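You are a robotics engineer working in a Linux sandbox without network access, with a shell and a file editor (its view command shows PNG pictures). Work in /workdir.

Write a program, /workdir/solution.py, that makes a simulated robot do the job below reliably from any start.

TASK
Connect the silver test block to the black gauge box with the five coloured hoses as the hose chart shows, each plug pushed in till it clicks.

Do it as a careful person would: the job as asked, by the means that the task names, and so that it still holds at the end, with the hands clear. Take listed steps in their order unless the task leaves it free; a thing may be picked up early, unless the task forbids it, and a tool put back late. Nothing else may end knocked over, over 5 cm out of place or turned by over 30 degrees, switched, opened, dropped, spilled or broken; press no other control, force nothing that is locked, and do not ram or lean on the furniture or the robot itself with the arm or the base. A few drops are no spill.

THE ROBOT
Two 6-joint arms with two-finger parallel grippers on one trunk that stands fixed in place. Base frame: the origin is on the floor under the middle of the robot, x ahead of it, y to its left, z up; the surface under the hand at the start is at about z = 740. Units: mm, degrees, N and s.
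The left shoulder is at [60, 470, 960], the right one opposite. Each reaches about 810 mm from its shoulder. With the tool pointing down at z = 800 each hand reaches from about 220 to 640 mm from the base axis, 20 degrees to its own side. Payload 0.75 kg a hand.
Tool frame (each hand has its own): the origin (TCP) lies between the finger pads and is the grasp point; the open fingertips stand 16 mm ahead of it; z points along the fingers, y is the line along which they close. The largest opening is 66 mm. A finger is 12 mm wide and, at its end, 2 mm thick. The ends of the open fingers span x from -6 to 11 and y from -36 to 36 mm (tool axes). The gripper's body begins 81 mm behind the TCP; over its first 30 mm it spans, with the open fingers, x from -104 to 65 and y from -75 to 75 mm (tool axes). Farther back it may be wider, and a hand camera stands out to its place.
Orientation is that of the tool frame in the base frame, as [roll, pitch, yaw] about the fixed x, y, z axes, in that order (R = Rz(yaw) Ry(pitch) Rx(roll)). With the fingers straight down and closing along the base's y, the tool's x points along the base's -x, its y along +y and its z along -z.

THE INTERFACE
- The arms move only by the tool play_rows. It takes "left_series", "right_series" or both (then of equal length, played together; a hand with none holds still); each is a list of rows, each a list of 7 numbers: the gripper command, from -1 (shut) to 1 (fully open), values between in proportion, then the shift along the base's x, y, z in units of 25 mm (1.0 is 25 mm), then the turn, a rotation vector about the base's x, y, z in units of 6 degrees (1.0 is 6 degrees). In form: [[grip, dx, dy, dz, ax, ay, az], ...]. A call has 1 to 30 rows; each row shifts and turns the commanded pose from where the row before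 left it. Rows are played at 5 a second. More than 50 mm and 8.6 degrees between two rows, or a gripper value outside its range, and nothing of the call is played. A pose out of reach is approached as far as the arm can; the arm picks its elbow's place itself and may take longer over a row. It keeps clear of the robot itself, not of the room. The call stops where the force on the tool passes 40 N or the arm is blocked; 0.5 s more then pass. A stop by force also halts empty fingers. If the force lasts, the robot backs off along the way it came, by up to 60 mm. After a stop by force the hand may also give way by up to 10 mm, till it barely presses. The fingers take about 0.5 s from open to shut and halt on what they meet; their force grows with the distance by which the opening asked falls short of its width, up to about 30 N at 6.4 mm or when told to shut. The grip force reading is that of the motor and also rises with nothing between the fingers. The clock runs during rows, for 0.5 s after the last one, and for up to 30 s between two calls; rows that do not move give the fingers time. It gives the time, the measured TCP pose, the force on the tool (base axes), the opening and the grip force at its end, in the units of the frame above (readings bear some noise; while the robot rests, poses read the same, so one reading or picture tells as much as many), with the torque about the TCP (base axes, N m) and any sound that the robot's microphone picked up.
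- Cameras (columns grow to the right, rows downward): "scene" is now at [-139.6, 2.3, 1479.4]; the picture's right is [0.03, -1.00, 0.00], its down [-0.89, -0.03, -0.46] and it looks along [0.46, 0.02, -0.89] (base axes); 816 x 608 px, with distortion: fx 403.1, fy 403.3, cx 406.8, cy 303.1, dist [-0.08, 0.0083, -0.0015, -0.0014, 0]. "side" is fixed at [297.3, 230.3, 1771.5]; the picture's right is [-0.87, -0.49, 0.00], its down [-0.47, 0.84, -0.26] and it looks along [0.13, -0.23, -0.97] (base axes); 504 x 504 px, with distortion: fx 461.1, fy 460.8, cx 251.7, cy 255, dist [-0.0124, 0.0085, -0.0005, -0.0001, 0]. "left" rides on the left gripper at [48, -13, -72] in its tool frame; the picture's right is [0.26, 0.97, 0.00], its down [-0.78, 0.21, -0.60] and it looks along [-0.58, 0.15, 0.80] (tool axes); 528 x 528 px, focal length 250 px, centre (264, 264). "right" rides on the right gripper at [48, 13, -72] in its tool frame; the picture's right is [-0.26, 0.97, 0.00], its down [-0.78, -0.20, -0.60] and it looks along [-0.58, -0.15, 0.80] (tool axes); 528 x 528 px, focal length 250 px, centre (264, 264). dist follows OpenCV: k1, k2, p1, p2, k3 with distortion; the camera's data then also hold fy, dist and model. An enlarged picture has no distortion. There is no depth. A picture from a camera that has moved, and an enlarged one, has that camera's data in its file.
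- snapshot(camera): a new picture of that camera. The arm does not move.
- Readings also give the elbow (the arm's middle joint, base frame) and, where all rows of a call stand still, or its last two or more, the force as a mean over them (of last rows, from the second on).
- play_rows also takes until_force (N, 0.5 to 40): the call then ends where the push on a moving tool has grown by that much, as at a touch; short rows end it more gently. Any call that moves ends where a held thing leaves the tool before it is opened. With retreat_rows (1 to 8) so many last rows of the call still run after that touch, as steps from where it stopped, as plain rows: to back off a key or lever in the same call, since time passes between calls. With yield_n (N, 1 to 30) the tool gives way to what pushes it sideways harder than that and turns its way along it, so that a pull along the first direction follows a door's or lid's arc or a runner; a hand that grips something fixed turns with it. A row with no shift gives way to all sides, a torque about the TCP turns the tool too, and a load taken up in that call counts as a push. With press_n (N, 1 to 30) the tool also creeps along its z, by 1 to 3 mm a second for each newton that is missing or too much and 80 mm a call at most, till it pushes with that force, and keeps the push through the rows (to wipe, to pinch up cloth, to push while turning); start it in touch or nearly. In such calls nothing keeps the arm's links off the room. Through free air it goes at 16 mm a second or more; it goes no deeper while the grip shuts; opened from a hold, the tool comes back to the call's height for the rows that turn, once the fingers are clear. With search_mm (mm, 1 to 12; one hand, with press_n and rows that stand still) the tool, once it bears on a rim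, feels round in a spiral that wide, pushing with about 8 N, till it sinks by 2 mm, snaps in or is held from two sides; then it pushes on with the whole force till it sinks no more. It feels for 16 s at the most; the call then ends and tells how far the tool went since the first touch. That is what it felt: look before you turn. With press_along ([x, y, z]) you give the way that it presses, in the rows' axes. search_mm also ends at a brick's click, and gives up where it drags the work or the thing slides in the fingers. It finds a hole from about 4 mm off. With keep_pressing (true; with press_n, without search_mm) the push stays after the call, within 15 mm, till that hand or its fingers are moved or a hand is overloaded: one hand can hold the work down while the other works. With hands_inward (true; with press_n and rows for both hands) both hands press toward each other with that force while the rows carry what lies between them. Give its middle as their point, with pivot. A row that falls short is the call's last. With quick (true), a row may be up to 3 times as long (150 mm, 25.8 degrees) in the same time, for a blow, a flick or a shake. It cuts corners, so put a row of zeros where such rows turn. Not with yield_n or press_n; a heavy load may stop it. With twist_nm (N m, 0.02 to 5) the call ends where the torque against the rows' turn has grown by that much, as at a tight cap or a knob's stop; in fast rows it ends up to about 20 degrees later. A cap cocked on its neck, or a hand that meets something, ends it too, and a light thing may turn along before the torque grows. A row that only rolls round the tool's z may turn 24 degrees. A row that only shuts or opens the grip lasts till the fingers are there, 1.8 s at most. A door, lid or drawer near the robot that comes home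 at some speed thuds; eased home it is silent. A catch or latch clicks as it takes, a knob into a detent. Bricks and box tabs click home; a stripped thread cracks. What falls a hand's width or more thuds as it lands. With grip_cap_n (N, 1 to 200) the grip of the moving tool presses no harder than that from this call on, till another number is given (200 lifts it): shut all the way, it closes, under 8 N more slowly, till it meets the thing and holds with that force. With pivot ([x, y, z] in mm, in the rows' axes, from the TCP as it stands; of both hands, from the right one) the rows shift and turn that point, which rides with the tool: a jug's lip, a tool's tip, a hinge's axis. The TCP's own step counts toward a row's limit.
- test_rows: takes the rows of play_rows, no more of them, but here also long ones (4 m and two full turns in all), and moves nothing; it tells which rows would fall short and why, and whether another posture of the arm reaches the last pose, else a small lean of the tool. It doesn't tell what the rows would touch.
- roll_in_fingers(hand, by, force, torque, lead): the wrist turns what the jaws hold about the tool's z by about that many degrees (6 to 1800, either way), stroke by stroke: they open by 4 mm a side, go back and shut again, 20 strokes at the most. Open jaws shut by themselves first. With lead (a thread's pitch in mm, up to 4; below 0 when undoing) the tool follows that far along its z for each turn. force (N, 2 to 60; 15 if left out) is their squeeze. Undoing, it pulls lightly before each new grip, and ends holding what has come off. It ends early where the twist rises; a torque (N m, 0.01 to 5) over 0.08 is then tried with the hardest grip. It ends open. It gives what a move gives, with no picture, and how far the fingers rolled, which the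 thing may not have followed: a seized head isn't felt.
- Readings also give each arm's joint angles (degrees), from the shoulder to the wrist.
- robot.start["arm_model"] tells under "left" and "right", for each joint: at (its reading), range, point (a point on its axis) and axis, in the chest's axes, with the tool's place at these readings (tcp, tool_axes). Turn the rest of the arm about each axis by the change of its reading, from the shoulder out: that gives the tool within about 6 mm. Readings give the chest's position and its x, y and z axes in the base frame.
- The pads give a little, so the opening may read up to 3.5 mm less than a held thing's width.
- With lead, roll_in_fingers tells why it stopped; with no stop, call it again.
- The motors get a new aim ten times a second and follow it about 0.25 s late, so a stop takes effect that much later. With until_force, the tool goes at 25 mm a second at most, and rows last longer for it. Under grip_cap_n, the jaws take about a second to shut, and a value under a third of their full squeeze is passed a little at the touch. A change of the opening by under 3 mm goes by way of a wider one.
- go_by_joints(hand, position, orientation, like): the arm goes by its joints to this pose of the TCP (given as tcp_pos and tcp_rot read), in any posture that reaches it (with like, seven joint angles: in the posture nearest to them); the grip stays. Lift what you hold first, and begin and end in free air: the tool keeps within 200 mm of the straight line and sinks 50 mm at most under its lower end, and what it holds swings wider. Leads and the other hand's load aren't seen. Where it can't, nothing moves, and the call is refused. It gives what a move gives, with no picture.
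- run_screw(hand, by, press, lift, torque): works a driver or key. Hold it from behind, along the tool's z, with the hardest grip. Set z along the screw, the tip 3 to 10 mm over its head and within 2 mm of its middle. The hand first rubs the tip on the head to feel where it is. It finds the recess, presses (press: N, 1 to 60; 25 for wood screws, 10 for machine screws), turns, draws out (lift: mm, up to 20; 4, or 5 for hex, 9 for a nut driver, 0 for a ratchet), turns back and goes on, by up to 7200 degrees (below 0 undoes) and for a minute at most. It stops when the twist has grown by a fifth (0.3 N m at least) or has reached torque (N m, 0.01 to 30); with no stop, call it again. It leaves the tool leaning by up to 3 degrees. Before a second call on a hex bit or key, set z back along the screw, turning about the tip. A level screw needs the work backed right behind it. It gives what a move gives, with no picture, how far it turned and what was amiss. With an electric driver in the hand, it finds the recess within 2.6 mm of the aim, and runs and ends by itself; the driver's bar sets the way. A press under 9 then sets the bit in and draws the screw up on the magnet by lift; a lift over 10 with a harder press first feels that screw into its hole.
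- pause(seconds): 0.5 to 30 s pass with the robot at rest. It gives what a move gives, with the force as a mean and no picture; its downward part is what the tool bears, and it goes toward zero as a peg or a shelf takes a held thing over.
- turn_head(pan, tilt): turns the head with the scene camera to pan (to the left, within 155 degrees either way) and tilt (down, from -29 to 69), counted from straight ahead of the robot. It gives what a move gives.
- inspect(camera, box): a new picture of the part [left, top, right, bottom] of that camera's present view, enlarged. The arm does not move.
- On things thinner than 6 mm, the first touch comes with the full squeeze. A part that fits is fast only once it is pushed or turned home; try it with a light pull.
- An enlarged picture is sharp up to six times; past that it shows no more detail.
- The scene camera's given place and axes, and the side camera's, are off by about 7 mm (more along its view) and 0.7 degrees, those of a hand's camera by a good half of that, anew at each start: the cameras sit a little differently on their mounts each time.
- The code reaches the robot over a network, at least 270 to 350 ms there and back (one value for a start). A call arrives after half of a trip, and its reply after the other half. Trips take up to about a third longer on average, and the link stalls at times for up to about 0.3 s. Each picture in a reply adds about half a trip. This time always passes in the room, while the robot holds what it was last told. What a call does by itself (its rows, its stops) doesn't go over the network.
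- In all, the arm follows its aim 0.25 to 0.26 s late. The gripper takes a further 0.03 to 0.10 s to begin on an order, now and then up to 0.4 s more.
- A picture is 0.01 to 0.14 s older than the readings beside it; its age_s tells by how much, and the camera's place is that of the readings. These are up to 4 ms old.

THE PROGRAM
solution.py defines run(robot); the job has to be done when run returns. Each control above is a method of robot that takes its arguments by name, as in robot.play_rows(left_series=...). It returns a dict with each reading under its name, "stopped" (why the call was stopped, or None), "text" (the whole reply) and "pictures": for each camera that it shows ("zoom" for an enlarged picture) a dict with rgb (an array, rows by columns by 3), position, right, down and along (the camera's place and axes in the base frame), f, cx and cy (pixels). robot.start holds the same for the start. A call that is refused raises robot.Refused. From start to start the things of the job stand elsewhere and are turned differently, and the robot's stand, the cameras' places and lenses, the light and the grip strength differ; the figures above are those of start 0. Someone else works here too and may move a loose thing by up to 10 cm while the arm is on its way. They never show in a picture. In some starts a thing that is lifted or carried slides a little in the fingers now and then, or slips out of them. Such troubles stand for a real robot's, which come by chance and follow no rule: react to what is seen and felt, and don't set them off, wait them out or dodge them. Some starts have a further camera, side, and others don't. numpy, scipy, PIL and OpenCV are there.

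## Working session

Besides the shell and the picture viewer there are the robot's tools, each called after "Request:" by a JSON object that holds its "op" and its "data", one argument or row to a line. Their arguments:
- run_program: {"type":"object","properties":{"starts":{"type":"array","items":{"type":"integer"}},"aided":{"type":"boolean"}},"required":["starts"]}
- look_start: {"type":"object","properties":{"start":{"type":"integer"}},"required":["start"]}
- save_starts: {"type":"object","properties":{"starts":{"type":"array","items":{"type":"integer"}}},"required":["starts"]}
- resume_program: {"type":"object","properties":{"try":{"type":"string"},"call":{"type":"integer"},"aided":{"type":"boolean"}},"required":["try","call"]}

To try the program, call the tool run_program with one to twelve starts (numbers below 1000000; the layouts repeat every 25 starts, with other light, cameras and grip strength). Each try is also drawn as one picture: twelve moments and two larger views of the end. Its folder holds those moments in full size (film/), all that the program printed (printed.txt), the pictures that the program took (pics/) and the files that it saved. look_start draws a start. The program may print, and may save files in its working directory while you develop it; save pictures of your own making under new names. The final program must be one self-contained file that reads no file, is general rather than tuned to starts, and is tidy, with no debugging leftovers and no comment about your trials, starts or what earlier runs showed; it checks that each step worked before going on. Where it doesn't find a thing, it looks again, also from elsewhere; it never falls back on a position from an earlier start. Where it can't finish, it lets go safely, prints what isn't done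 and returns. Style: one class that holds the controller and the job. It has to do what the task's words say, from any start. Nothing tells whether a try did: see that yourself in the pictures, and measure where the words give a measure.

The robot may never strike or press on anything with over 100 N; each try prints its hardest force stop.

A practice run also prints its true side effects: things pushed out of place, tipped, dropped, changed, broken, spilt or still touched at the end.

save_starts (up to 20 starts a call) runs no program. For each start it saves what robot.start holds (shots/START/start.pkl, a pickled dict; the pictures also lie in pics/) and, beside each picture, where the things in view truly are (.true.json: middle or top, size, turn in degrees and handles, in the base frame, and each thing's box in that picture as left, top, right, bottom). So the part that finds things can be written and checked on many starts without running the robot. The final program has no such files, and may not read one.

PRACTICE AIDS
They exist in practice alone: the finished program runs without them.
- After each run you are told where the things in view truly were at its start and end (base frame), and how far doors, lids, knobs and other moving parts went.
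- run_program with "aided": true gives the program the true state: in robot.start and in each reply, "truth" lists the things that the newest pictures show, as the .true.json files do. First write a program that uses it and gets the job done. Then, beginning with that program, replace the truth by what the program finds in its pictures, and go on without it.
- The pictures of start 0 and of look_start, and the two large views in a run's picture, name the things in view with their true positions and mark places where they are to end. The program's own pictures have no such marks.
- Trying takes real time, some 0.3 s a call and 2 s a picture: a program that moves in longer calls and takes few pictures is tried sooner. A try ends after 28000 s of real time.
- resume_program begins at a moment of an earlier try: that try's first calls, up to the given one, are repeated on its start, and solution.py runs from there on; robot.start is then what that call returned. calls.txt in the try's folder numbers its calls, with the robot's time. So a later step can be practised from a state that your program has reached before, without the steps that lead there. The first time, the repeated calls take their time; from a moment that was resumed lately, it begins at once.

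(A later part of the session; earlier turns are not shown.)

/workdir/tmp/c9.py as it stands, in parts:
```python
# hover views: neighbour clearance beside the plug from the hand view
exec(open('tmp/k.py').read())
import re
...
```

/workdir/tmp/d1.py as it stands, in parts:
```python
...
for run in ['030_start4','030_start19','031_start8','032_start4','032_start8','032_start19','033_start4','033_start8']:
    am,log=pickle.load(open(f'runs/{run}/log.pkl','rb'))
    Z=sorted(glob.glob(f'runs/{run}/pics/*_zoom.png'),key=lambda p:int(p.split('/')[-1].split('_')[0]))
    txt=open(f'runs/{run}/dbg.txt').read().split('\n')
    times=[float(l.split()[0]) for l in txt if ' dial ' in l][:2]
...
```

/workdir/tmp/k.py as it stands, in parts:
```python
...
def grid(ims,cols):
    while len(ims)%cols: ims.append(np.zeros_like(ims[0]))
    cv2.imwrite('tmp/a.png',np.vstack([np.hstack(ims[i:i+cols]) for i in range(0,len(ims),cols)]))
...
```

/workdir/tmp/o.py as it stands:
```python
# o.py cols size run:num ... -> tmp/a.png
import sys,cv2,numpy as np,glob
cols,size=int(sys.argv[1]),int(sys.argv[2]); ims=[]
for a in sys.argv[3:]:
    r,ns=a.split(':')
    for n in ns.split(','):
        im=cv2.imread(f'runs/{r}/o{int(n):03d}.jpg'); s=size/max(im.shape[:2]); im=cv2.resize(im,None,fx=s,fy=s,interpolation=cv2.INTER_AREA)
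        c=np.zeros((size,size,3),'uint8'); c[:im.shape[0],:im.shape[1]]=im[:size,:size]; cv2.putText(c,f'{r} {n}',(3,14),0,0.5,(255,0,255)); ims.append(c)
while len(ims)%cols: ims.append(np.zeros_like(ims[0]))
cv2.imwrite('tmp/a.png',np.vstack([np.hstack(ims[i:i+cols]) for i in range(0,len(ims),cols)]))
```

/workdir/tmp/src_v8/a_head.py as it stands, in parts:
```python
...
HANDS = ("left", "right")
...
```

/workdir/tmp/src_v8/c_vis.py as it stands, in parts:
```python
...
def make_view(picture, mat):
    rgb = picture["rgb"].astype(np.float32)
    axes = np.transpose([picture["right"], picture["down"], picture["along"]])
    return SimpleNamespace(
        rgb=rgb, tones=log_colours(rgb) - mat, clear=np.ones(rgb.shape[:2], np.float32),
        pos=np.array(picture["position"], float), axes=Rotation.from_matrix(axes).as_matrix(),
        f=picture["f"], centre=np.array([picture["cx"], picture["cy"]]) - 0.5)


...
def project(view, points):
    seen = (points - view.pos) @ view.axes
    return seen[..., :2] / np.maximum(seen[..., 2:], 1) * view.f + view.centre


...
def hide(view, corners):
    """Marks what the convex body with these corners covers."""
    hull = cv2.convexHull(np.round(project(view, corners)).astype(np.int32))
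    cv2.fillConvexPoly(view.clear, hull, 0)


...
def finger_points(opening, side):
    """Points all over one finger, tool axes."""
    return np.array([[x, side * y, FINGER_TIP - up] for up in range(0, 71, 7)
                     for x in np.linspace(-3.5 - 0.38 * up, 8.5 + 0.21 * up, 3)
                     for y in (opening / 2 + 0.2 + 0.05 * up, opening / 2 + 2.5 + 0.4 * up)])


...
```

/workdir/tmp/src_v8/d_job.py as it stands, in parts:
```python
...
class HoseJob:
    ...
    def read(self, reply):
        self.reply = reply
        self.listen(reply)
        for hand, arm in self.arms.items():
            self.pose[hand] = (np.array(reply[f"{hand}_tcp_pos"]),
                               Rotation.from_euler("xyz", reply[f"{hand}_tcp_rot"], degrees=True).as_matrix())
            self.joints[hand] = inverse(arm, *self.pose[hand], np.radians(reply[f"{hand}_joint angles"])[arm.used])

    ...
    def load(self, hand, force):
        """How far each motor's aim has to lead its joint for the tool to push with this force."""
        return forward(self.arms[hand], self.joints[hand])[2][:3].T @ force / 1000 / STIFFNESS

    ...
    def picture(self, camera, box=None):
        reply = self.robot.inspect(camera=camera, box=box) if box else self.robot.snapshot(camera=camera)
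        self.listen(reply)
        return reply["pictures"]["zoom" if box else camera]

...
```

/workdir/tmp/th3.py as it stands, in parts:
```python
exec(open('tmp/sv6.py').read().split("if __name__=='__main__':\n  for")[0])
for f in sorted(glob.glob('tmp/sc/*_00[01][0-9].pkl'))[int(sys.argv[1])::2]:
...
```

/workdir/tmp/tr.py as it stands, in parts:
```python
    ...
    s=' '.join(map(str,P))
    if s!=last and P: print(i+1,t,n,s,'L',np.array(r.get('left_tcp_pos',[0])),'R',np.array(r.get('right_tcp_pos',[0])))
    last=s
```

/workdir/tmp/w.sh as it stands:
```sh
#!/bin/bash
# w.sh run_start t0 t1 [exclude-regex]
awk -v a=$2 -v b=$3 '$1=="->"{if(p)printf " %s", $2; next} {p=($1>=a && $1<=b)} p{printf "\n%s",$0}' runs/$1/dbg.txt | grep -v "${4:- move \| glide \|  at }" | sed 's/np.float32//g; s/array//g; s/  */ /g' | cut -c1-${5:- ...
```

View /workdir/tmp/a.png

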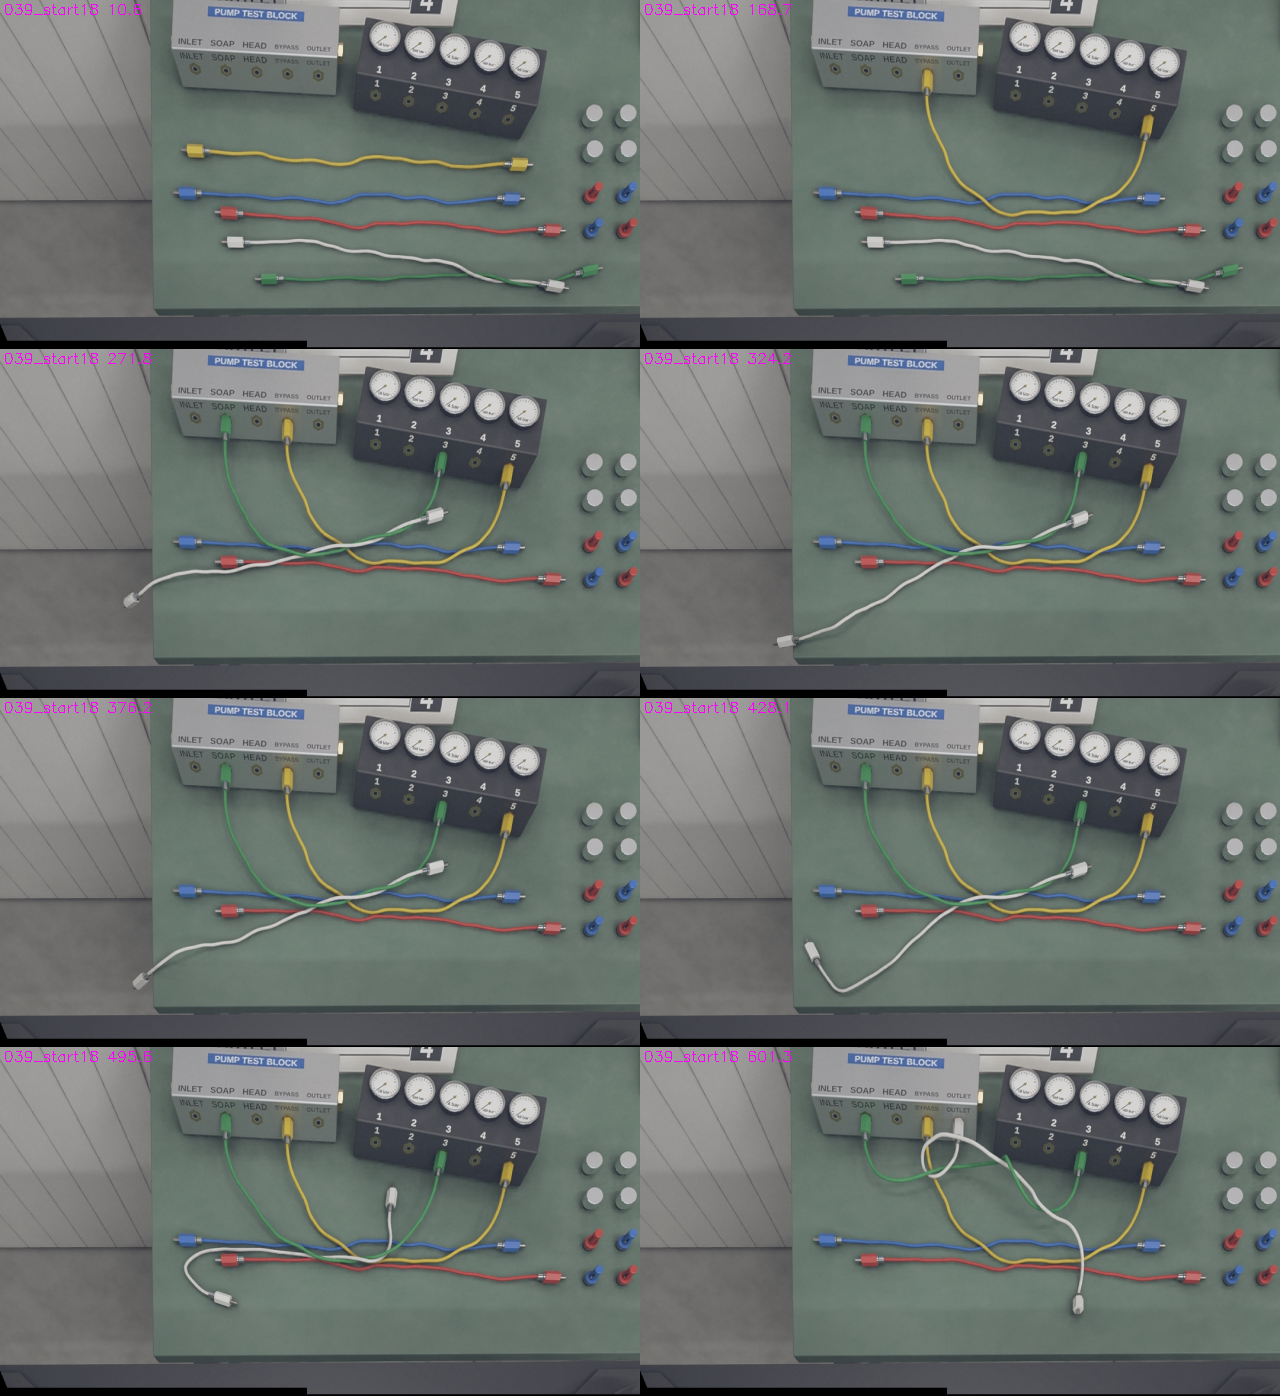

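```bash
cd /workdir && for a in "1 44 63" "6 286 299" "13 368 381" "14 262 275" "23 480 492" "24 410 426" "24 488 496" "19 620 633"; do set -- $a; echo; echo "=== start $1"; tmp/w.sh 039_start$1 $2 $3 " glide \|  at \|grasp\| move " 150; done
```

```text
=== start 1

 44.1 lying right [ 385.29 -356.11 748.09] [ 1.9 -1.39 -0.56] yaw -89.42 rel [ 0.37 4.7 32.48] 21.90 q 0.82 o009
 47.8 lying left [378.39 193.87 748.9 ] [0.21 0.1 0.13] yaw 88.02 rel [ 1.89 1.31 14.75] 21.55 q 0.80 o010
 47.8 lying right [ 386.15 -356.7 748.58] [ 0.85 -0.59 0.49] yaw -89.55 rel [ 0.26 2.69 10.95] 22.34 q 0.83 o011
 51.5 lying left [378.54 193.96 748.85] [ 0.14 0.1 -0.04] yaw 88.03 rel [ 1.65 1.27 14.45] 21.91 q 0.79 o012
 57.8 held left [ 0.77 0.27 14.84] pitch 21.66 yaw -0.07 q 0.77 gap 13.80 o013
 57.8 held right [ 0.18 -0.53 10.32] pitch 22.57 yaw -0.87 q 0.77 gap 13.90 o014
 57.8 HEARD thud call 43
 62.3 STOPPED stopped in row 10 (left hand): the held thing left the tool; the commanded pose is now the measured one

=== start 6

286.8 lying right [ 367.17 -164.19 750.1 ] [ 0.3 0.33 -0.11] yaw -86.73 rel [ 0.82 0.88 11.77] 24.10 q 0.76 o063
286.8 lying left [360.25 384.78 746.83] [0.57 1.38 0.17] yaw 94.93 rel [-0.06 -0.82 11.27] 22.09 q 0.72 o064
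293.8 held right [ 0.48 -0.48 13.7 ] pitch 24.13 yaw 0.04 q 0.72 gap 13.90 o065
293.8 held left [ 0.04 0.41 10.97] pitch 22.05 yaw 0.90 q 0.76 gap 13.80 o066
293.8 HEARD thud call 203
298.7 STOPPED stopped in row 10 (right hand): the held thing left the tool; the commanded pose is now the measured one

=== start 13

369.4 lying right [ 365.06 -247.67 749.48] [0.09 0.48 0.1 ] yaw -90.79 rel [ 5.18 -0.12 8.8 ] 22.56 q 0.74 o075
369.4 lying left [372.19 297.41 749.68] [-0.48 -0.11 -0.38] yaw 83.93 rel [ 0.63 -0.31 11.26] 21.89 q 0.72 o076
372.9 lying right [ 365.29 -247.87 749.32] [ 0.23 -0.2 -0.16] yaw -90.81 rel [-0.56 -0.15 12.35] 21.81 q 0.77 o077
379.1 EMPTY right 0.00
379.1 held left [0.86 0.46 9.98] pitch 21.47 yaw 1.01 q 0.83 gap 14.00 o078
380.9 STOPPED stopped in row 1 (right hand): the held thing left the tool; the commanded pose is now the measured one
380.9 MISSED ['right']

=== start 14

264.0 lying right [ 416.79 -246.17 751.91] [-0.18 0.21 -0.21] yaw -91.75 rel [ 3.1 0.25 11.93] 22.11 q 0.78 o058
270.3 held left [ 2.28 0.53 11.31] pitch 21.76 yaw 0.23 q 0.80 gap 14.00 o059
270.3 held right [ 1.93 -0.49 10.42] pitch 21.18 yaw -1.02 q 0.82 gap 14.00 o060
270.3 HEARD thud call 186
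274.7 STOPPED stopped in row 10 (right hand): the held thing left the tool; the commanded pose is now the measured one

=== start 23

481.3 lying right [ 280.99 -389.06 746.52] [-0.12 -0.07 -0.08] yaw -88.55 rel [ 3.13 0.08 12.41] 22.25 q 0.69 o099
481.3 lying left [272.12 152.25 746.15] [ 0.43 0.45 -0.13] yaw 94.78 rel [ 1.83 1.97 11.4 ] 23.84 q 0.58 o100
488.9 STOPPED stopped in row 7 (right hand): the held thing left the tool; the commanded pose is now the measured one
488.9 EMPTY right 0.00
488.9 held left [ 1.91 0.46 11.33] pitch 23.97 yaw -1.20 q 0.63 gap 16.00 o101
491.6 MISSED ['right']

=== start 24

410.6 lying right [ 427.07 -210.66 748.42] [ 0.04 0.3 -0.14] yaw -102.15 rel [ 5.16 1.31 10.16] 26.39 q 0.77 o088
410.6 lying left [469.04 335.15 747.38] [ 0.19 0.05 -0.18] yaw 91.49 rel [ 2.73 0.31 11.36] 22.30 q 0.72 o089
414.1 lying right [ 427.09 -210.63 748.19] [ 0.02 0.03 -0.22] yaw -102.12 rel [ 3.01 -0.31 11.13] 26.06 q 0.73 o090
420.3 held right [ 2.64 -0.49 11.03] pitch 25.98 yaw -0.02 q 0.72 gap 16.00 o091
420.3 held left [ 1.93 0.49 11.27] pitch 21.98 yaw -0.11 q 0.72 gap 16.00 o092
424.9 STOPPED stopped in row 10 (right hand): the held thing left the tool; the commanded pose is now the measured one

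=== start 24

492.6 held right [ 4.83 -0.39 15.89] pitch 26.53 yaw 0.13 q 0.66 gap 14.00 o103
495.4 MISSED ['right']

=== start 19

621.8 lying left [206.33 367.85 748.74] [-0.19 1.79 -0.19] yaw 90.90 rel [ 0.94 -1.18 13.75] 21.03 q 0.77 o116
628.8 held right [ 4.14 -0.58 15.51] pitch 21.98 yaw -0.24 q 0.67 gap 16.00 o117
628.8 held left [ 1.06 0.52 14.11] pitch 21.10 yaw 0.13 q 0.70 gap 14.80 o118
632.5 MISSED ['right']
```

```bash
cd /workdir && grep -a mount runs/039_start10/dbg.txt; tmp/w.sh 039_start10 262 330 " move \|grasp" 170
```

```text
  3.1 mount left [0.75 3.74 1.25] 0.74 [-0.12 -0.23  4.83]
  3.1 mount right [-2.03 -4.02  0.74] 0.71 [-0.11 -0.25  4.8 ]

275.3 held left [ 1.59 0.58 11.36] pitch 20.97 yaw -0.14 q 0.72 gap 14.00 o061
275.3 socket left q 0.80 shown 0.48 sd [2.49 0.62 1.08] [0.92 1.98 2.28] rel [67.21 9.44 -1.45] o062
275.3 at [474.7 190.3 776.9] [ 4.52 2. -0.03] skew [-0.72 -2.47 -3.85]
278.2 held left [ 1.64 0.56 11.31] pitch 21.08 yaw -0.18 q 0.75 gap 14.00 o063
278.2 socket left q 0.75 shown 0.51 sd [1.25 0.33 0.64] [0.63 0.91 1.22] rel [46.34 5.38 -1.25] o064
278.2 at [474.25 190.01 775.36] [-0.45 -0.29 -1.55] skew [-0.55 -2.81 -4.29]
282.0 glide left [ 3.86 -0.12 0.22] err [-0.2 -0.5 -0.92] [-1 1 -1 1 1 -1]
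282.0 held left [ 1.66 0.55 11.28] pitch 21.10 yaw -0.16 q 0.72 gap 14.00 o065
282.0 socket left q 0.71 shown 0.28 sd [0.83 0.2 0.45] [0.47 0.59 0.59] rel [34.64 -0.12 -0.03] o066
282.0 at [474.04 189.55 774.51] [-0.21 -0.46 -0.85] skew [-0.48 -2.78 -4.36]
283.9 glide left [ 3.24 -0.05 -0.02] err [-0.8 0.54 0.72] [-1 1 -1 1 1 -1]
285.3 glide left [ 3.33 -0.32 -0.63] err [-0.35 -0.55 0.13] [-1 1 -1 1 1 -1]
286.5 glide left [ 2.35 0.59 -0.13] err [-2.02 -0.97 0.13] [-1 1 -1 1 1 -1]
287.9 glide left [ 3.56 0.97 -0.04] err [-2.83 -1.31 -0.46] [-1 1 -1 1 1 -1]
287.9 lined [57.29 -0.14 -0.8 ] q [ 40.66 31.94 101.79 -19.46 33.94 46.57]
289.2 slide F 0.0 [-3.85 -1.56 -2.18] lead [-0.28 1.1 -0.65 0.09 0.34 -0.27] [-19.5, 9.4, 7.4] 
290.4 slide F 1.5 [-3.66 -1.55 -2.23] lead [-0.52 0.93 -0.69 -0.19 0.04 -0.38] [-21.2, 7.7, 7.2] 
291.6 slide F 3.0 [ 1.06 -1.8 -1.7 ] lead [-0.43 0.55 -0.38 -0.19 0.33 -0.13] [-16.2, 4.2, 3.1] 
292.8 slide F 3.0 [ 1.66 -1.59 -1.56] lead [-0.5 0.79 -0.85 -0.05 0.67 -0.36] [-18.9, 7.5, 4.0] 
294.0 slide F 4.1 [ 2.52 -1.7 -1.59] lead [-0.66 0.55 -0.59 -0.46 0.03 0.02] [-22.0, 9.7, 4.2] 
295.2 slide F 5.0 [ 3.23 -1.83 -1.4 ] lead [-0.8 0.54 -0.74 -0.66 0.01 -0.01] [-20.7, 5.2, 5.4] 
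296.4 slide F 6.1 [ 3.61 -1.83 -1.45] lead [-0.91 0.5 -0.91 -1.03 -0.04 0.23] [-26.4, 8.3, 3.6] 
297.7 RESULT red left lean [22. 0.] seated False click False [ 3.69 -1.76 -1.5 ]
302.3 held left [ 1.92 0.58 10.84] pitch 15.88 yaw -0.36 q 0.64 gap 14.00 o067
302.3 socket left q 0.79 shown 0.52 sd [2.29 0.56 1. ] [0.87 1.71 2.22] rel [64.96 10.06 -5.74] o068
302.3 at [475.35 190.52 776.33] [ 0.65 0.22 -0.58] skew [-0.52 -2.98 -4.31]
305.7 held left [ 1.97 0.55 10.78] pitch 15.94 yaw -0.36 q 0.66 gap 14.00 o069
305.7 socket left q 0.77 shown 0.50 sd [1.27 0.36 0.76] [0.66 0.86 1.15] rel [45.55 5.34 -0.52] o070
305.7 at [474.4 190.28 774.69] [-0.96 -0.24 -1.64] skew [-0.45 -2.8 -4.18]
309.4 glide left [ 3.6 1.32 -0.61] err [-1.14 0.58 -0.99] [-1 1 -1 1 1 -1]
309.4 held left [ 1.95 0.56 10.81] pitch 15.91 yaw -0.34 q 0.65 gap 14.00 o071
309.4 socket left q 0.50 shown 0.24 sd [0.88 0.23 0.58] [0.49 0.55 0.6 ] rel [34.66 -1.44 0.26] o072
311.4 glide left [ 3.86 -0.98 0.95] err [-0.4 -0.04 0.3 ] [-1 1 -1 1 1 -1]
312.6 glide left [ 2.89 0.05 -0.31] err [-0.85 -0.49 -0.59] [-1 1 -1 1 1 -1]
313.8 glide left [2.87 0.5 0.63] err [-2.55 -0.68 -0.63] [-1 1 -1 1 1 -1]
315.2 glide left [4.13 0.69 0.8 ] err [-4. -0.98 -0.8 ] [-1 1 -1 1 1 -1]
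315.2 lined [57.29 -0.18 -1.14] q [ 38.98 33.37 97.77 -11.07 39.76 38.23]
316.4 slide F 0.0 [-4.83 -1.27 -1.65] lead [-0.25 1.15 -0.5 -0.05 0.06 -0.2 ] [-21.6, 10.2, 7.9] 
317.6 slide F 1.4 [-4.53 -1.59 -1.69] lead [-0.46 0.99 -0.55 -0.35 -0.18 -0. ] [-22.3, 8.1, 7.6] 
318.8 slide F 2.7 [-4.36 -1.7 -2.17] lead [-0.7 0.74 -0.49 -0.5 -0.62 0.15] [-27.3, 10.5, 6.3] 
320.1 slide F 4.2 [-4.24 -1.83 -2.27] lead [-0.92 0.63 -0.69 -0.75 -0.69 -0.01] [-27.2, 8.1, 6.8] 
321.3 slide F 5.7 [-3.68 -1.6 -3.01] lead [-1.1 0.34 -0.69 -0.93 -0.93 0.12] [-32.8, 11.6, 5.6] 
322.5 slide F 6.9 [ 2.78 -2.39 -1.39] lead [-0.98 0.13 -0.45 -0.76 -0.19 0.26] [-21.4, 5.4, -0.8] 
323.7 RESULT red left lean [22. 0.] seated False click False [ 3.18 -2.4 -1.39]
328.6 held left [ 3.04 0.57 10.32] pitch 10.74 yaw -0.47 q 0.65 gap 14.10 o073
328.6 BADHOLD left
328.6 NOSOCKET left
```

```bash
cd /workdir && cat tmp/lg.py; for a in "1 50 70" "6 286 305" "14 262 280" "24 413 430" "23 480 492" "13 372 382"; do set -- $a; echo "=== start $1"; python3 tmp/lg.py 039_start$1 $2 $3 | cut -c1-200; done
```

```text
import sys,pickle,numpy as np
np.set_printoptions(precision=1,suppress=True,linewidth=200)
_,L=pickle.load(open(f'runs/{sys.argv[1]}/log.pkl','rb')); a,b=map(float,sys.argv[2:4]); hs=sys.argv[4].split(',') if len(sys.argv)>4 else ('left','right')
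for i,(n,kw,r) in enumerate(L):
    if n in('play_rows','pause') and a<=r.get('t',-1)<=b:
        print(i+1,r['t'],len(next(iter(kw.values()))) if n=='play_rows' else '',*[f"{h[0].upper()}{'*' if h+'_series' in kw else ' '}{np.array(r[h+'_tcp_pos'])} F{np.array(r[h+'_ft_force'])} g{r[h+'_finger_gap']}" for h in hs],(r['stopped'] or '')[:34],r.get('heard') or '')
=== start 1
36 51.5 3 L*[380.  190.  762.8] F[-5.6  6.9 17.3] g27.7 R [ 384.1 -353.2  758.5] F[-0.1  0.6  7.6] g28.1  
38 53.6 2 L*[380.2 189.9 763. ] F[ 3.2 -4.6 12.1] g27.9 R*[ 384.2 -353.1  758.5] F[ 0.5  1.9 -1.1] g28.1  
39 55.5 4 L*[378.9 189.  762.8] F[ 3.6 -4.4 11.6] g13.9 R*[ 384.6 -353.4  758.7] F[1.  1.1 0.5] g13.9  
40 57.8 7 L*[375.1 176.4 796.8] F[-0.9  3.1 -6.8] g13.8 R*[ 388.  -336.6  805.5] F[-0.8 -1.4 -6.5] g13.9  
43 62.3 30 L*[329.3 171.8 937.1] F[ 1.1 -1.9  2.7] g0.0 R*[ 336.4 -334.9  934. ] F[1.3 1.6 3.4] g13.9 stopped in row 10 (left hand): the thud
44 64.2 4 L*[330.8 172.8 931.9] F[-2.8  4.5  0.6] g28.1 R [ 337.3 -334.9  931.1] F[0.6 1.2 4.2] g13.9  
45 66.2 6 L*[332.4 154.8 969.9] F[-7.2 11.7 -3.8] g28.1 R [ 337.1 -335.2  930.7] F[0.1 0.9 3.6] g13.9  
=== start 6
195 286.8 6 L*[359.8 380.2 757.7] F[ 2.3 -2.8  3.8] g27.8 R*[ 365.4 -160.7  761.6] F[1.9 2.3 3.1] g27.8  
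198 289.7 2 L*[359.5 380.6 757.5] F[ 0.7 -1.8 -1.1] g27.8 R*[ 366.2 -159.5  763. ] F[-5.6 -6.8 -0.3] g27.8  
199 291.6 4 L*[359.7 380.9 757.4] F[ 0.4 -1.3  0.2] g13.8 R*[ 366.4 -159.3  763.2] F[-2.9 -1.8 -1. ] g13.9  
200 293.8 7 L*[363.6 365.8 804.6] F[-1.9  0.9 -6.8] g13.8 R*[ 366.7 -142.6  805.6] F[ 0.  -1.5 -5.6] g13.9  
203 298.7 30 L*[317.6 364.8 959.3] F[ 0.  -1.3  2.8] g13.8 R*[ 318.8 -138.8  962.8] F[0.7 2.4 2.7] g0.0 stopped in row 10 (right hand): th thud
204 300.6 4 L [317.9 365.4 956.9] F[ 1.  -1.2  3.6] g13.8 R*[ 319.6 -138.9  960.2] F[0.5 1.4 3.9] g28.1  
205 302.6 6 L [317.7 365.5 956.5] F[-0.1  1.3  2.5] g13.8 R*[ 319.1 -117.6  996.6] F[ -7.1 -14.7  -4.6] g28.1  
=== start 14
179 264.0 3 L [417.1 306.9 760.7] F[ 1.7 -3.4  7.1] g27.6 R*[ 415.8 -242.6  763.4] F[-7.9 -7.1  3.2] g28.0  
181 266.1 2 L*[416.8 307.  760.9] F[ 1.2 -1.8 -1.9] g28.0 R*[ 415.9 -242.3  763. ] F[7.2 9.5 0.5] g28.0  
182 267.9 4 L*[417.  306.8 760.9] F[ 1.8 -0.2 -0.7] g14.0 R*[ 416.  -243.   762.8] F[3.8 4.2 0.3] g14.0  
183 270.3 8 L*[403.5 291.2 806.1] F[-1.6  2.7 -7.8] g14.0 R*[ 402.7 -227.3  805.7] F[ 1.9  1.6 -7.1] g14.0  
186 274.7 30 L*[353.  288.  928.7] F[-3.6  2.7  0.6] g14.0 R*[ 351.8 -225.   930.5] F[-1.2  0.1  2.3] g0.0 stopped in row 10 (right hand): th thud
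187 276.5 4 L [354.  287.7 927.9] F[-1.3  0.9  2.3] g14.0 R*[ 352.4 -225.5  928.3] F[-2.4 -1.6  2.1] g28.0  
188 278.5 6 L [354.1 287.7 927.8] F[-1.   1.4  1.6] g14.0 R*[ 347.  -204.1  973.5] F[-1.5 -3.4 -5.5] g28.0  
=== start 24
287 414.1 3 L [469.5 333.  758.8] F[-6.4  4.9  6.1] g27.3 R*[ 428.3 -206.5  758.9] F[-11.2 -11.2   6.5] g27.7  
289 416.1 2 L*[469.6 332.8 758.8] F[ 3.5 -0.8  1.3] g27.7 R*[ 428.6 -206.3  758.9] F[3.3 4.  0.4] g27.7  
290 418.0 4 L*[469.3 331.1 758.7] F[ 4.1 -1.2  0.1] g16.0 R*[ 429.3 -206.3  758.8] F[ 9.1  8.4 -0.9] g16.0  
291 420.3 7 L*[468.9 314.  798.4] F[-1.1  3.  -9.5] g16.0 R*[ 434.1 -189.7  798.5] F[-0.9 -0.8 -6.6] g16.0  
294 424.9 30 L*[400.  311.4 930.6] F[-8.8  5.5 -1.6] g16.0 R*[ 372.7 -191.1  928.3] F[-9.8 -9.7 -0.9] g0.0 stopped in row 10 (right hand): th 
295 426.8 4 L [401.3 310.9 929.9] F[-9.1  5.3 -1.2] g16.0 R*[ 374.8 -190.   927.2] F[-9.8 -9.7 -2.1] g28.1  
296 428.8 6 L [402.1 310.9 929.9] F[-7.2  4.5 -0.6] g16.0 R*[ 383.5 -163.8  969.7] F[-11.4 -13.2  -3.3] g28.1  
=== start 23
322 481.3 6 L*[274.3 149.6 757.5] F[ 0.5 -3.6  8. ] g27.7 R*[ 280.1 -385.6  758.7] F[3.  2.8 4.9] g27.9  
325 484.3 2 L*[274.1 149.8 757.7] F[-1.8  3.6 -1.3] g27.9 R*[ 279.7 -387.6  758.5] F[-0.1  0.8 -5.3] g27.9  
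326 486.3 4 L*[273.8 149.9 758. ] F[-2.5  3.   0.6] g16.2 R*[ 279.8 -387.9  758.6] F[-0.5  1.2 -0.3] g16.0  
327 488.9 7 L*[273.6 134.3 802.4] F[-1.1  2.1 -0.3] g16.0 R*[ 279.9 -372.4  807.9] F[ 1.6  2.3 -1.5] g0.0 stopped in row 7 (right hand): the 
329 491.6 5 L*[273.2 147.4 760.3] F[ 0.9 -3.1  3. ] g16.0 R [ 279.7 -372.6  807.8] F[ 1.3  1.7 -0.9] g0.0  
=== start 13
256 372.9 3 L [371.3 294.2 759.7] F[ 0.3 -1.3  3.2] g27.6 R*[ 366.3 -241.5  760.1] F[ 0.4 -1.9 -4.6] g27.6  
258 374.9 2 L*[370.8 294.4 759.5] F[-0.4  0.7 -1.9] g27.6 R*[ 365.3 -242.2  759.9] F[ 6.7  4.2 -1.9] g27.6  
259 376.8 4 L*[371.2 294.4 759.7] F[ 1.2 -2.1  1.1] g14.0 R*[ 365.4 -242.5  759.8] F[6.  4.2 0.2] g14.0  
260 379.1 7 L*[370.8 280.  804.8] F[-1.   3.  -6.8] g14.0 R*[ 363.5 -226.   803.5] F[-0.3 -2.8 -6.2] g0.0  
262 380.9 5 L*[371.4 279.3 805.3] F[1.6 0.  0.9] g14.0 R [ 364.1 -225.5  803.9] F[2.8 3.5 0.8] g0.0 stopped in row 1 (right hand): the 
```

```bash
cd /workdir && python3 tmp/o.py 3 430 039_start10:62,64,66,65,70,72 && grep -a "slide F 0.0\|RESULT\|lined" runs/039_start10/dbg.txt | cut -c1-120 | awk '/lined/{c=0} /slide/{if(c++<1)print; next} /RESULT/{print}'
```

```text
 74.8   slide F 0.0 [-3.15 -1.66 -0.26] lead [-0.29  1.22 -0.54  0.    0.11 -0.26] [-16.6, 11.1, 7.7] 
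 83.3 RESULT yellow left lean [22.  0.] seated True click True [ 6.79 -2.02  0.5 ]
103.0   slide F 0.0 [ 0.38 -0.06  0.19] lead [-0.15  1.21 -0.65  0.33  0.4  -0.35] [-8.8, -5.9, 2.7] 
113.9 RESULT yellow right lean [22.  0.] seated True click True [10.23  0.19  0.06]
181.4   slide F 0.0 [ 0.38  0.36 -0.35] lead [-0.19  1.19 -0.42 -0.11  0.14  0.02] [-10.2, -10.0, 3.3] 
192.4 RESULT green right lean [22.  0.] seated True click True [ 9.88  0.18 -0.43]
211.8   slide F 0.0 [ 0.51 -0.52  0.36] lead [-0.18  1.27 -0.63  0.09  0.26 -0.14] [-9.4, 6.7, 3.6] 
221.5 RESULT green left lean [22.  4.] seated True click True [10.15 -0.5   0.28]
289.2   slide F 0.0 [-3.85 -1.56 -2.18] lead [-0.28  1.1  -0.65  0.09  0.34 -0.27] [-19.5, 9.4, 7.4] 
297.7 RESULT red left lean [22.  0.] seated False click False [ 3.69 -1.76 -1.5 ]
316.4   slide F 0.0 [-4.83 -1.27 -1.65] lead [-0.25  1.15 -0.5  -0.05  0.06 -0.2 ] [-21.6, 10.2, 7.9] 
323.7 RESULT red left lean [22.  0.] seated False click False [ 3.18 -2.4  -1.39]
347.5   slide F 0.0 [-0.79  0.35  0.42] lead [-0.24  1.13 -0.34  0.01 -0.06 -0.03] [-11.1, -11.1, 3.3] 
358.4 RESULT red right lean [22.  0.] seated True click True [9.02 0.51 0.42]
420.7   slide F 0.0 [-2.53 -0.89 -0.68] lead [-0.25  1.22 -0.54 -0.09  0.01  0.05] [-14.5, 7.6, 6.3] 
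429.2 RESULT red left lean [22.  0.] seated False click False [ 4.19 -1.24 -0.03]
447.5   slide F 0.0 [-2.08 -1.02  0.12] lead [-0.31  1.23 -0.55  0.1   0.06 -0.17] [-14.9, 8.4, 4.9] 
456.1 RESULT red left lean [22.  0.] seated True click True [ 7.31 -1.58  0.58]
526.5   slide F 0.0 [0.91 0.06 0.04] lead [-0.11  1.3  -0.48 -0.13  0.19  0.27] [-8.2, 4.6, 2.5] 
536.4 RESULT blue left lean [22. 10.] seated True click True [10.43  0.12 -0.17]
555.5   slide F 0.0 [-0.51  0.17  0.3 ] lead [-0.22  1.21 -0.47  0.06  0.12 -0.08] [-10.9, -12.5, 2.9] 
567.7 RESULT blue right lean [22. 14.] seated True click True [9.9  0.22 0.07]
630.3   slide F 0.0 [0.55 0.25 0.47] lead [-0.25  1.28 -0.63  0.23  0.28 -0.34] [-10.6, -8.3, 4.4] 
640.0 RESULT white right lean [22.  0.] seated True click True [8.88 0.09 0.04]
659.6   slide F 0.0 [-1.35 -1.45 -0.1 ] lead [-0.3   1.29 -0.63  0.11  0.21 -0.28] [-10.6, 10.8, 2.7] 
670.6 RESULT white left lean [22.  0.] seated True click True [ 8.79 -1.69  0.09]
```

View /workdir/tmp/a.png

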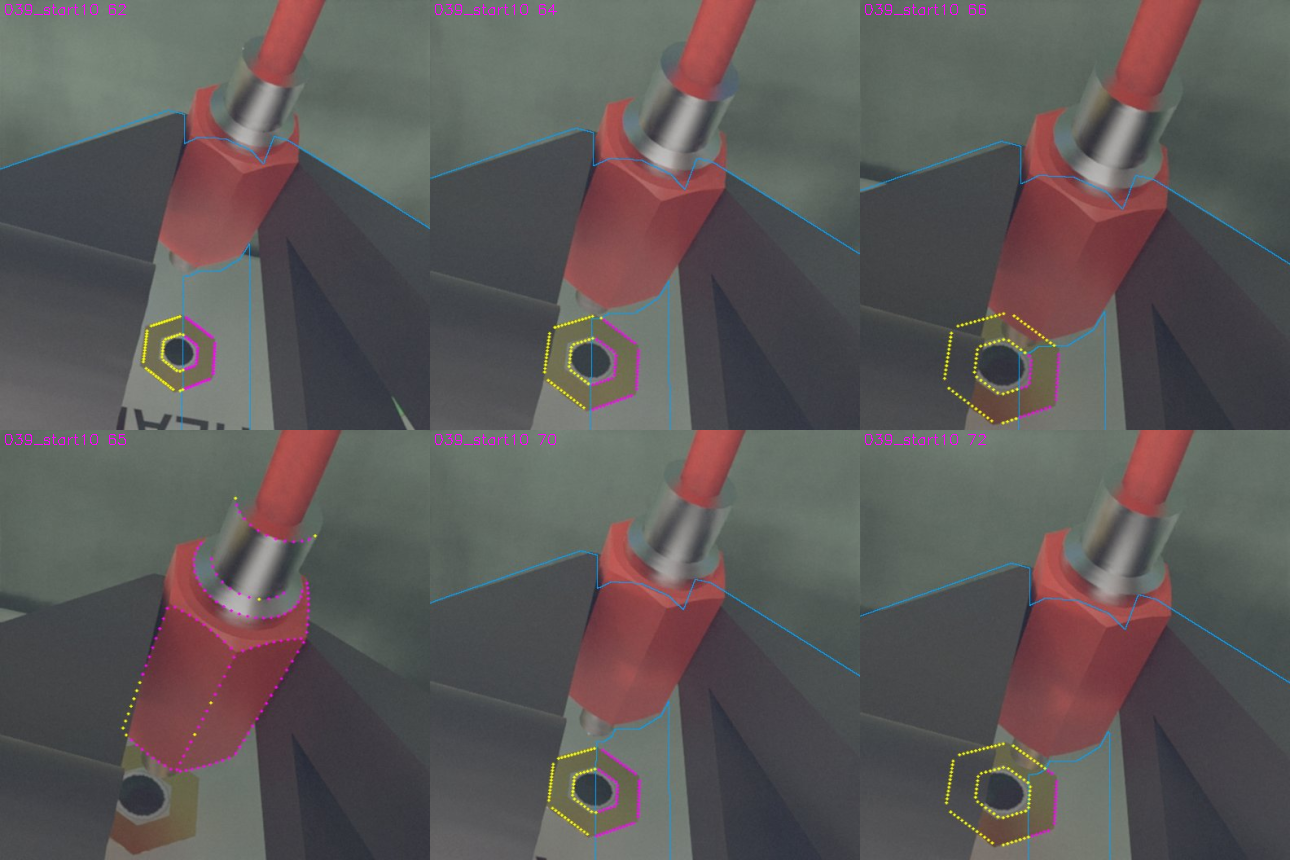

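```bash
cd /workdir && cat tmp/k.py | head -30; cat > tmp/f10.py <<'EOF'
# collect socket views (left/right) with camera in tool frame
exec(open('tmp/k.py').read().split('if __name__')[0])
import re
def socket_views(run):
    am,log=pickle.load(open(f'runs/{run}/log.pkl','rb'))
    Z=sorted(glob.glob(f'runs/{run}/pics/*_zoom.png'),key=lambda p:int(p.split('/')[-1].split('_')[0]))
    txt=open(f'runs/{run}/dbg.txt').read()
    mount={h:np.array(re.findall(r'mount %s \[([^\]]*)\]'%h,txt)[-1].split(),float) for h in HANDS}
    mat={h:np.array(re.findall(r'mount %s \[[^\]]*\] \S+ \[([^\]]*)\]'%h,txt)[-1].split(),np.float32) for h in HANDS}
    socks={(float(t),h) for t,h in re.findall(r'^\s*(\S+) socket (\w+)',txt,re.M)}
    k=0;last=None;cam={}
    for n,kw,r in log:
        if 't' in r and 'left_tcp_pos' in r: last=r
        if n=='snapshot' and kw['camera'] in HANDS and kw['camera'] not in cam:
            h=kw['camera'];p=r['pics'][h]; R=Rotation.from_euler('xyz',last[h+'_tcp_rot'],degrees=True).as_matrix()
            cam[h]=(R.T@(np.array(p['position'])-last[h+'_tcp_pos'])-mount[h],R.T@np.transpose([p['right'],p['down'],p['along']]))
        if n=='inspect':
            h=kw['camera']
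            if h in HANDS and (round(last['t'],1),h) in socks:
                yield SimpleNamespace(t=last['t'],hand=h,gap=last[h+'_finger_gap'],file=Z[k],pic=r['pics']['zoom'],cam=cam[h],mat=mat[h],run=run)
            k+=1
def view_of(s):
    v=make_view(dict(s.pic,rgb=cv2.imread(s.file)[:,:,::-1]),s.mat); v.pos,v.axes=s.cam[0],Rotation.from_matrix(s.cam[1]).as_matrix(); return v
if __name__=='__main__':
    ims=[]
    for run in sorted(glob.glob('runs/039_start*')):
        S=[s for s in socket_views(run[5:]) if s.hand=='left']; s=S[0]; v=view_of(s)
        im=np.clip(255*(v.rgb/255)**0.6,0,255).astype('uint8')[:,:,::-1].copy()
        for side in (1,-1): hide(v,finger_points(s.gap,side))
        im[cv2.morphologyEx(v.clear,cv2.MORPH_GRADIENT,np.ones((2,2)))>0]=(255,160,0)
        im=cv2.resize(im,(320,320),interpolation=cv2.INTER_AREA); cv2.putText(im,f'{run[14:]} {np.round(v.pos,1)} {s.gap}',(3,14),0,0.45,(255,0,255)); ims.append(im)
    grid(ims,4)
EOF
python3 tmp/f10.py
```

```text
import sys,glob,pickle,time
def note(*a): pass
def keep(*a): pass
for f in ('a_head','b_geo','c_vis'): exec(open(f'src/{f}.py').read())
np.set_printoptions(precision=2,suppress=True,linewidth=200)
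cv2.setNumThreads(1)
def cases(pat):
    out=[]
    for d in sorted(glob.glob(f'runs/{pat}')):
        Z=sorted(glob.glob(d+'/pics/*_zoom.png'),key=lambda p:int(p.split('/')[-1].split('_')[0]))
        try: K=pickle.load(open(d+'/kept.pkl','rb'))
        except Exception: continue
        for n,t,gaps,mats,pos,axes,f,centre,hid,args in K:
            hand='left' if pos[1]<0 else 'right'
            if n>=len(Z): continue
            out.append(SimpleNamespace(run=d[5:],t=t,file=Z[n],hand=hand,gap=gaps[hand],mat=mats[hand],pos=pos,axes=axes,f=f,centre=centre,hid=hid,args=args,colour=args[0],held=gaps[hand]<20))
    return out
def view_of(c):
    rgb=cv2.imread(c.file)[:,:,::-1].astype(np.float32)
    v=SimpleNamespace(rgb=rgb,tones=log_colours(rgb)-c.mat,clear=np.ones(rgb.shape[:2],np.float32),pos=c.pos,axes=c.axes,f=c.f,centre=c.centre)
    if c.hid:
        for s in (1,-1): hide(v,finger_points(c.gap,s))
    return v
def overlay(v,found,txt='',size=380,base=None):
    im=np.clip(255*(v.rgb/255)**0.7,0,255).astype('uint8') if base is None else base
    im=np.ascontiguousarray(im)
    c=project(v,found.pos); r=22*v.f/((found.pos-v.pos)@v.axes[:,2]); s=size/(2*r)
    M=np.array([[s,0,size/2-s*c[0]],[0,s,size/2-s*c[1]]]); im=cv2.warpAffine(im,M,(size,size),flags=cv2.INTER_LINEAR)
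    for u,w in zip(project(v,found.points@found.axes.T+found.pos),found.support):
        cv2.circle(im,tuple(np.round((M@np.r_[u,1])*8).astype(int).tolist()),7,(255,0,255) if w>0.25 else (0,255,255),-1,cv2.LINE_AA,3)
```

View /workdir/tmp/a.png

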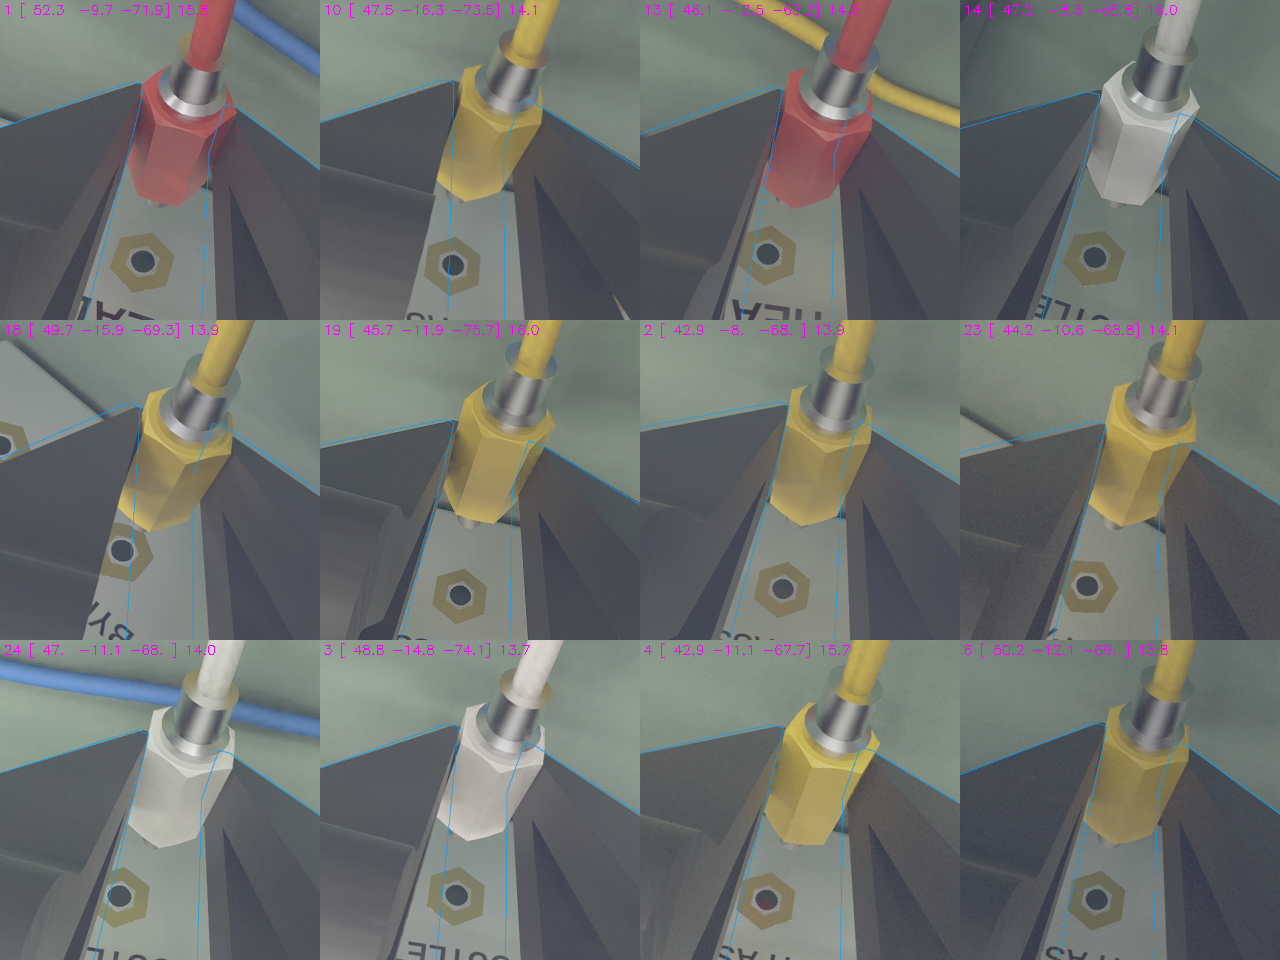

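```bash
cd /workdir && cat > tmp/f11.py <<'EOF'
exec(open('tmp/f10.py').read().split('\nif __name__')[0])
from scipy.optimize import least_squares
D=[]
for run in sorted(glob.glob('runs/03[89]_start*')+glob.glob('runs/027_start*')):
    try: S=[s for s in socket_views(run[5:]) if s.hand=='left']
    except Exception as e: continue
    for s in S[:12:3]:
        v=view_of(s); g=cv2.GaussianBlur(v.rgb,(0,0),1.2)[...,1]; g=np.log(g+5); H,W=g.shape
        m=SimpleNamespace(**vars(v)); m.clear=np.ones((H,W),np.float32)
        for side in (1,-1): hide(m,finger_points(s.gap,side))
        E={-1:[],1:[]}
        for r in range(int(.7*H),H-3,8):
            c=np.flatnonzero(m.clear[r]>0)
            if len(c)<20: continue
            d=np.gradient(g[r])
            # outermost strong edge near the mask border
            lo,hi=max(c[0]-100,2),c[0]+10; seg=d[lo:hi]; k=[i for i in range(1,len(seg)-1) if seg[i]>0.07 and seg[i]>=seg[i-1] and seg[i]>=seg[i+1]]
            if k: E[-1].append((lo+k[0],r))
            lo,hi=c[-1]-10,min(c[-1]+50,W-2); seg=-d[lo:hi]; k=[i for i in range(1,len(seg)-1) if seg[i]>0.07 and seg[i]>=seg[i-1] and seg[i]>=seg[i+1]]
            if k: E[1].append((lo+k[-1],r))
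        v.rgb=v.tones=v.clear=None
        D.append((s.run,s.gap,v,{k:np.array(e,float) for k,e in E.items()}))
pickle.dump(D,open('tmp/f11.pkl','wb')); print(len(D),len({d[0].split('start')[1] for d in D}))
EOF
python3 tmp/f11.py; cat > tmp/f12.py <<'EOF'
exec(open('tmp/k.py').read().split('if __name__')[0])
from scipy.optimize import least_squares
D=pickle.load(open('tmp/f11.pkl','rb'))
def edge(v,pts,rows):
    p=project(v,pts); o=np.argsort(p[:,1]); return np.interp(rows,p[o,1],p[o,0],left=np.nan,right=np.nan)
def res(p,detail=False):
    out=[];info=[]
    for run,gap,v,E in D:
        for side in (-1,1):
            e=E[side]
            if len(e)<5: continue
            up=np.arange(0,71,7.)
            front=np.c_[-3.5-0.38*up,side*(gap/2+p[0]+p[1]*up),16-up]
            back=np.c_[8.5+0.21*up,side*(gap/2+p[2]+p[3]*up+p[4]*up*up/100),16-up]
            a,b=edge(v,front,e[:,1]),edge(v,back,e[:,1])
            x=np.fmax(a,b) if side<0 else np.fmin(a,b)
            r=np.nan_to_num((x-e[:,0])*-side/v.f*125)  # mm at the socket; >0: mask too wide
            out.append(r); info.append((run,side,v.pos[1],np.median(r)))
    return info if detail else np.concatenate(out)
p0=np.array([0.2,0.05,0.2,0.05,0])
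r=least_squares(res,p0+[0,0,0,0.05,0],loss='cauchy',f_scale=0.5); print(r.x)
for p in (p0,r.x,[0.2,0.065,0.2,0.12,0]):
    I=res(np.array(p),True)
    for side in (-1,1):
        a=np.array([(i[2],i[3]) for i in I if i[1]==side])
        print(np.round(p,3),side,[(lo,np.round(np.percentile(a[(a[:,0]>=lo)&(a[:,0]<lo+3),1],[10,50,90]),1).tolist()) for lo in (-19,-16,-13,-10) if ((a[:,0]>=lo)&(a[:,0]<lo+3)).any()])
EOF
python3 tmp/f12.py
```

```text
142 21
[  1.95   0.07 -14.16   0.6   -0.45]
[0.2  0.05 0.2  0.05 0.  ] -1 [(-19, [7.6, 8.0, 8.3]), (-16, [3.5, 7.3, 8.8]), (-13, [2.0, 3.4, 7.6]), (-10, [3.0, 3.5, 4.0])]
[0.2  0.05 0.2  0.05 0.  ] 1 [(-19, [3.4, 4.1, 4.2]), (-16, [2.9, 3.2, 3.6]), (-13, [3.1, 3.4, 4.1]), (-10, [3.1, 3.4, 4.8])]
[  1.95   0.07 -14.16   0.6   -0.45] -1 [(-19, [-1.3, -0.7, 1.2]), (-16, [-1.9, -0.6, 0.4]), (-13, [-2.3, -1.0, 1.8]), (-10, [-0.6, -0.2, 0.2])]
[  1.95   0.07 -14.16   0.6   -0.45] 1 [(-19, [0.6, 1.1, 1.2]), (-16, [0.0, 0.3, 0.7]), (-13, [-0.1, 0.3, 1.1]), (-10, [-0.2, 0.0, 1.8])]
[0.2  0.07 0.2  0.12 0.  ] -1 [(-19, [-2.4, -0.2, 2.2]), (-16, [-0.1, 1.0, 1.9]), (-13, [0.8, 2.1, 4.8]), (-10, [2.4, 2.8, 3.4])]
[0.2  0.07 0.2  0.12 0.  ] 1 [(-19, [2.9, 3.5, 3.7]), (-16, [2.5, 2.7, 3.1]), (-13, [2.5, 2.9, 3.6]), (-10, [2.5, 2.8, 4.3])]
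```

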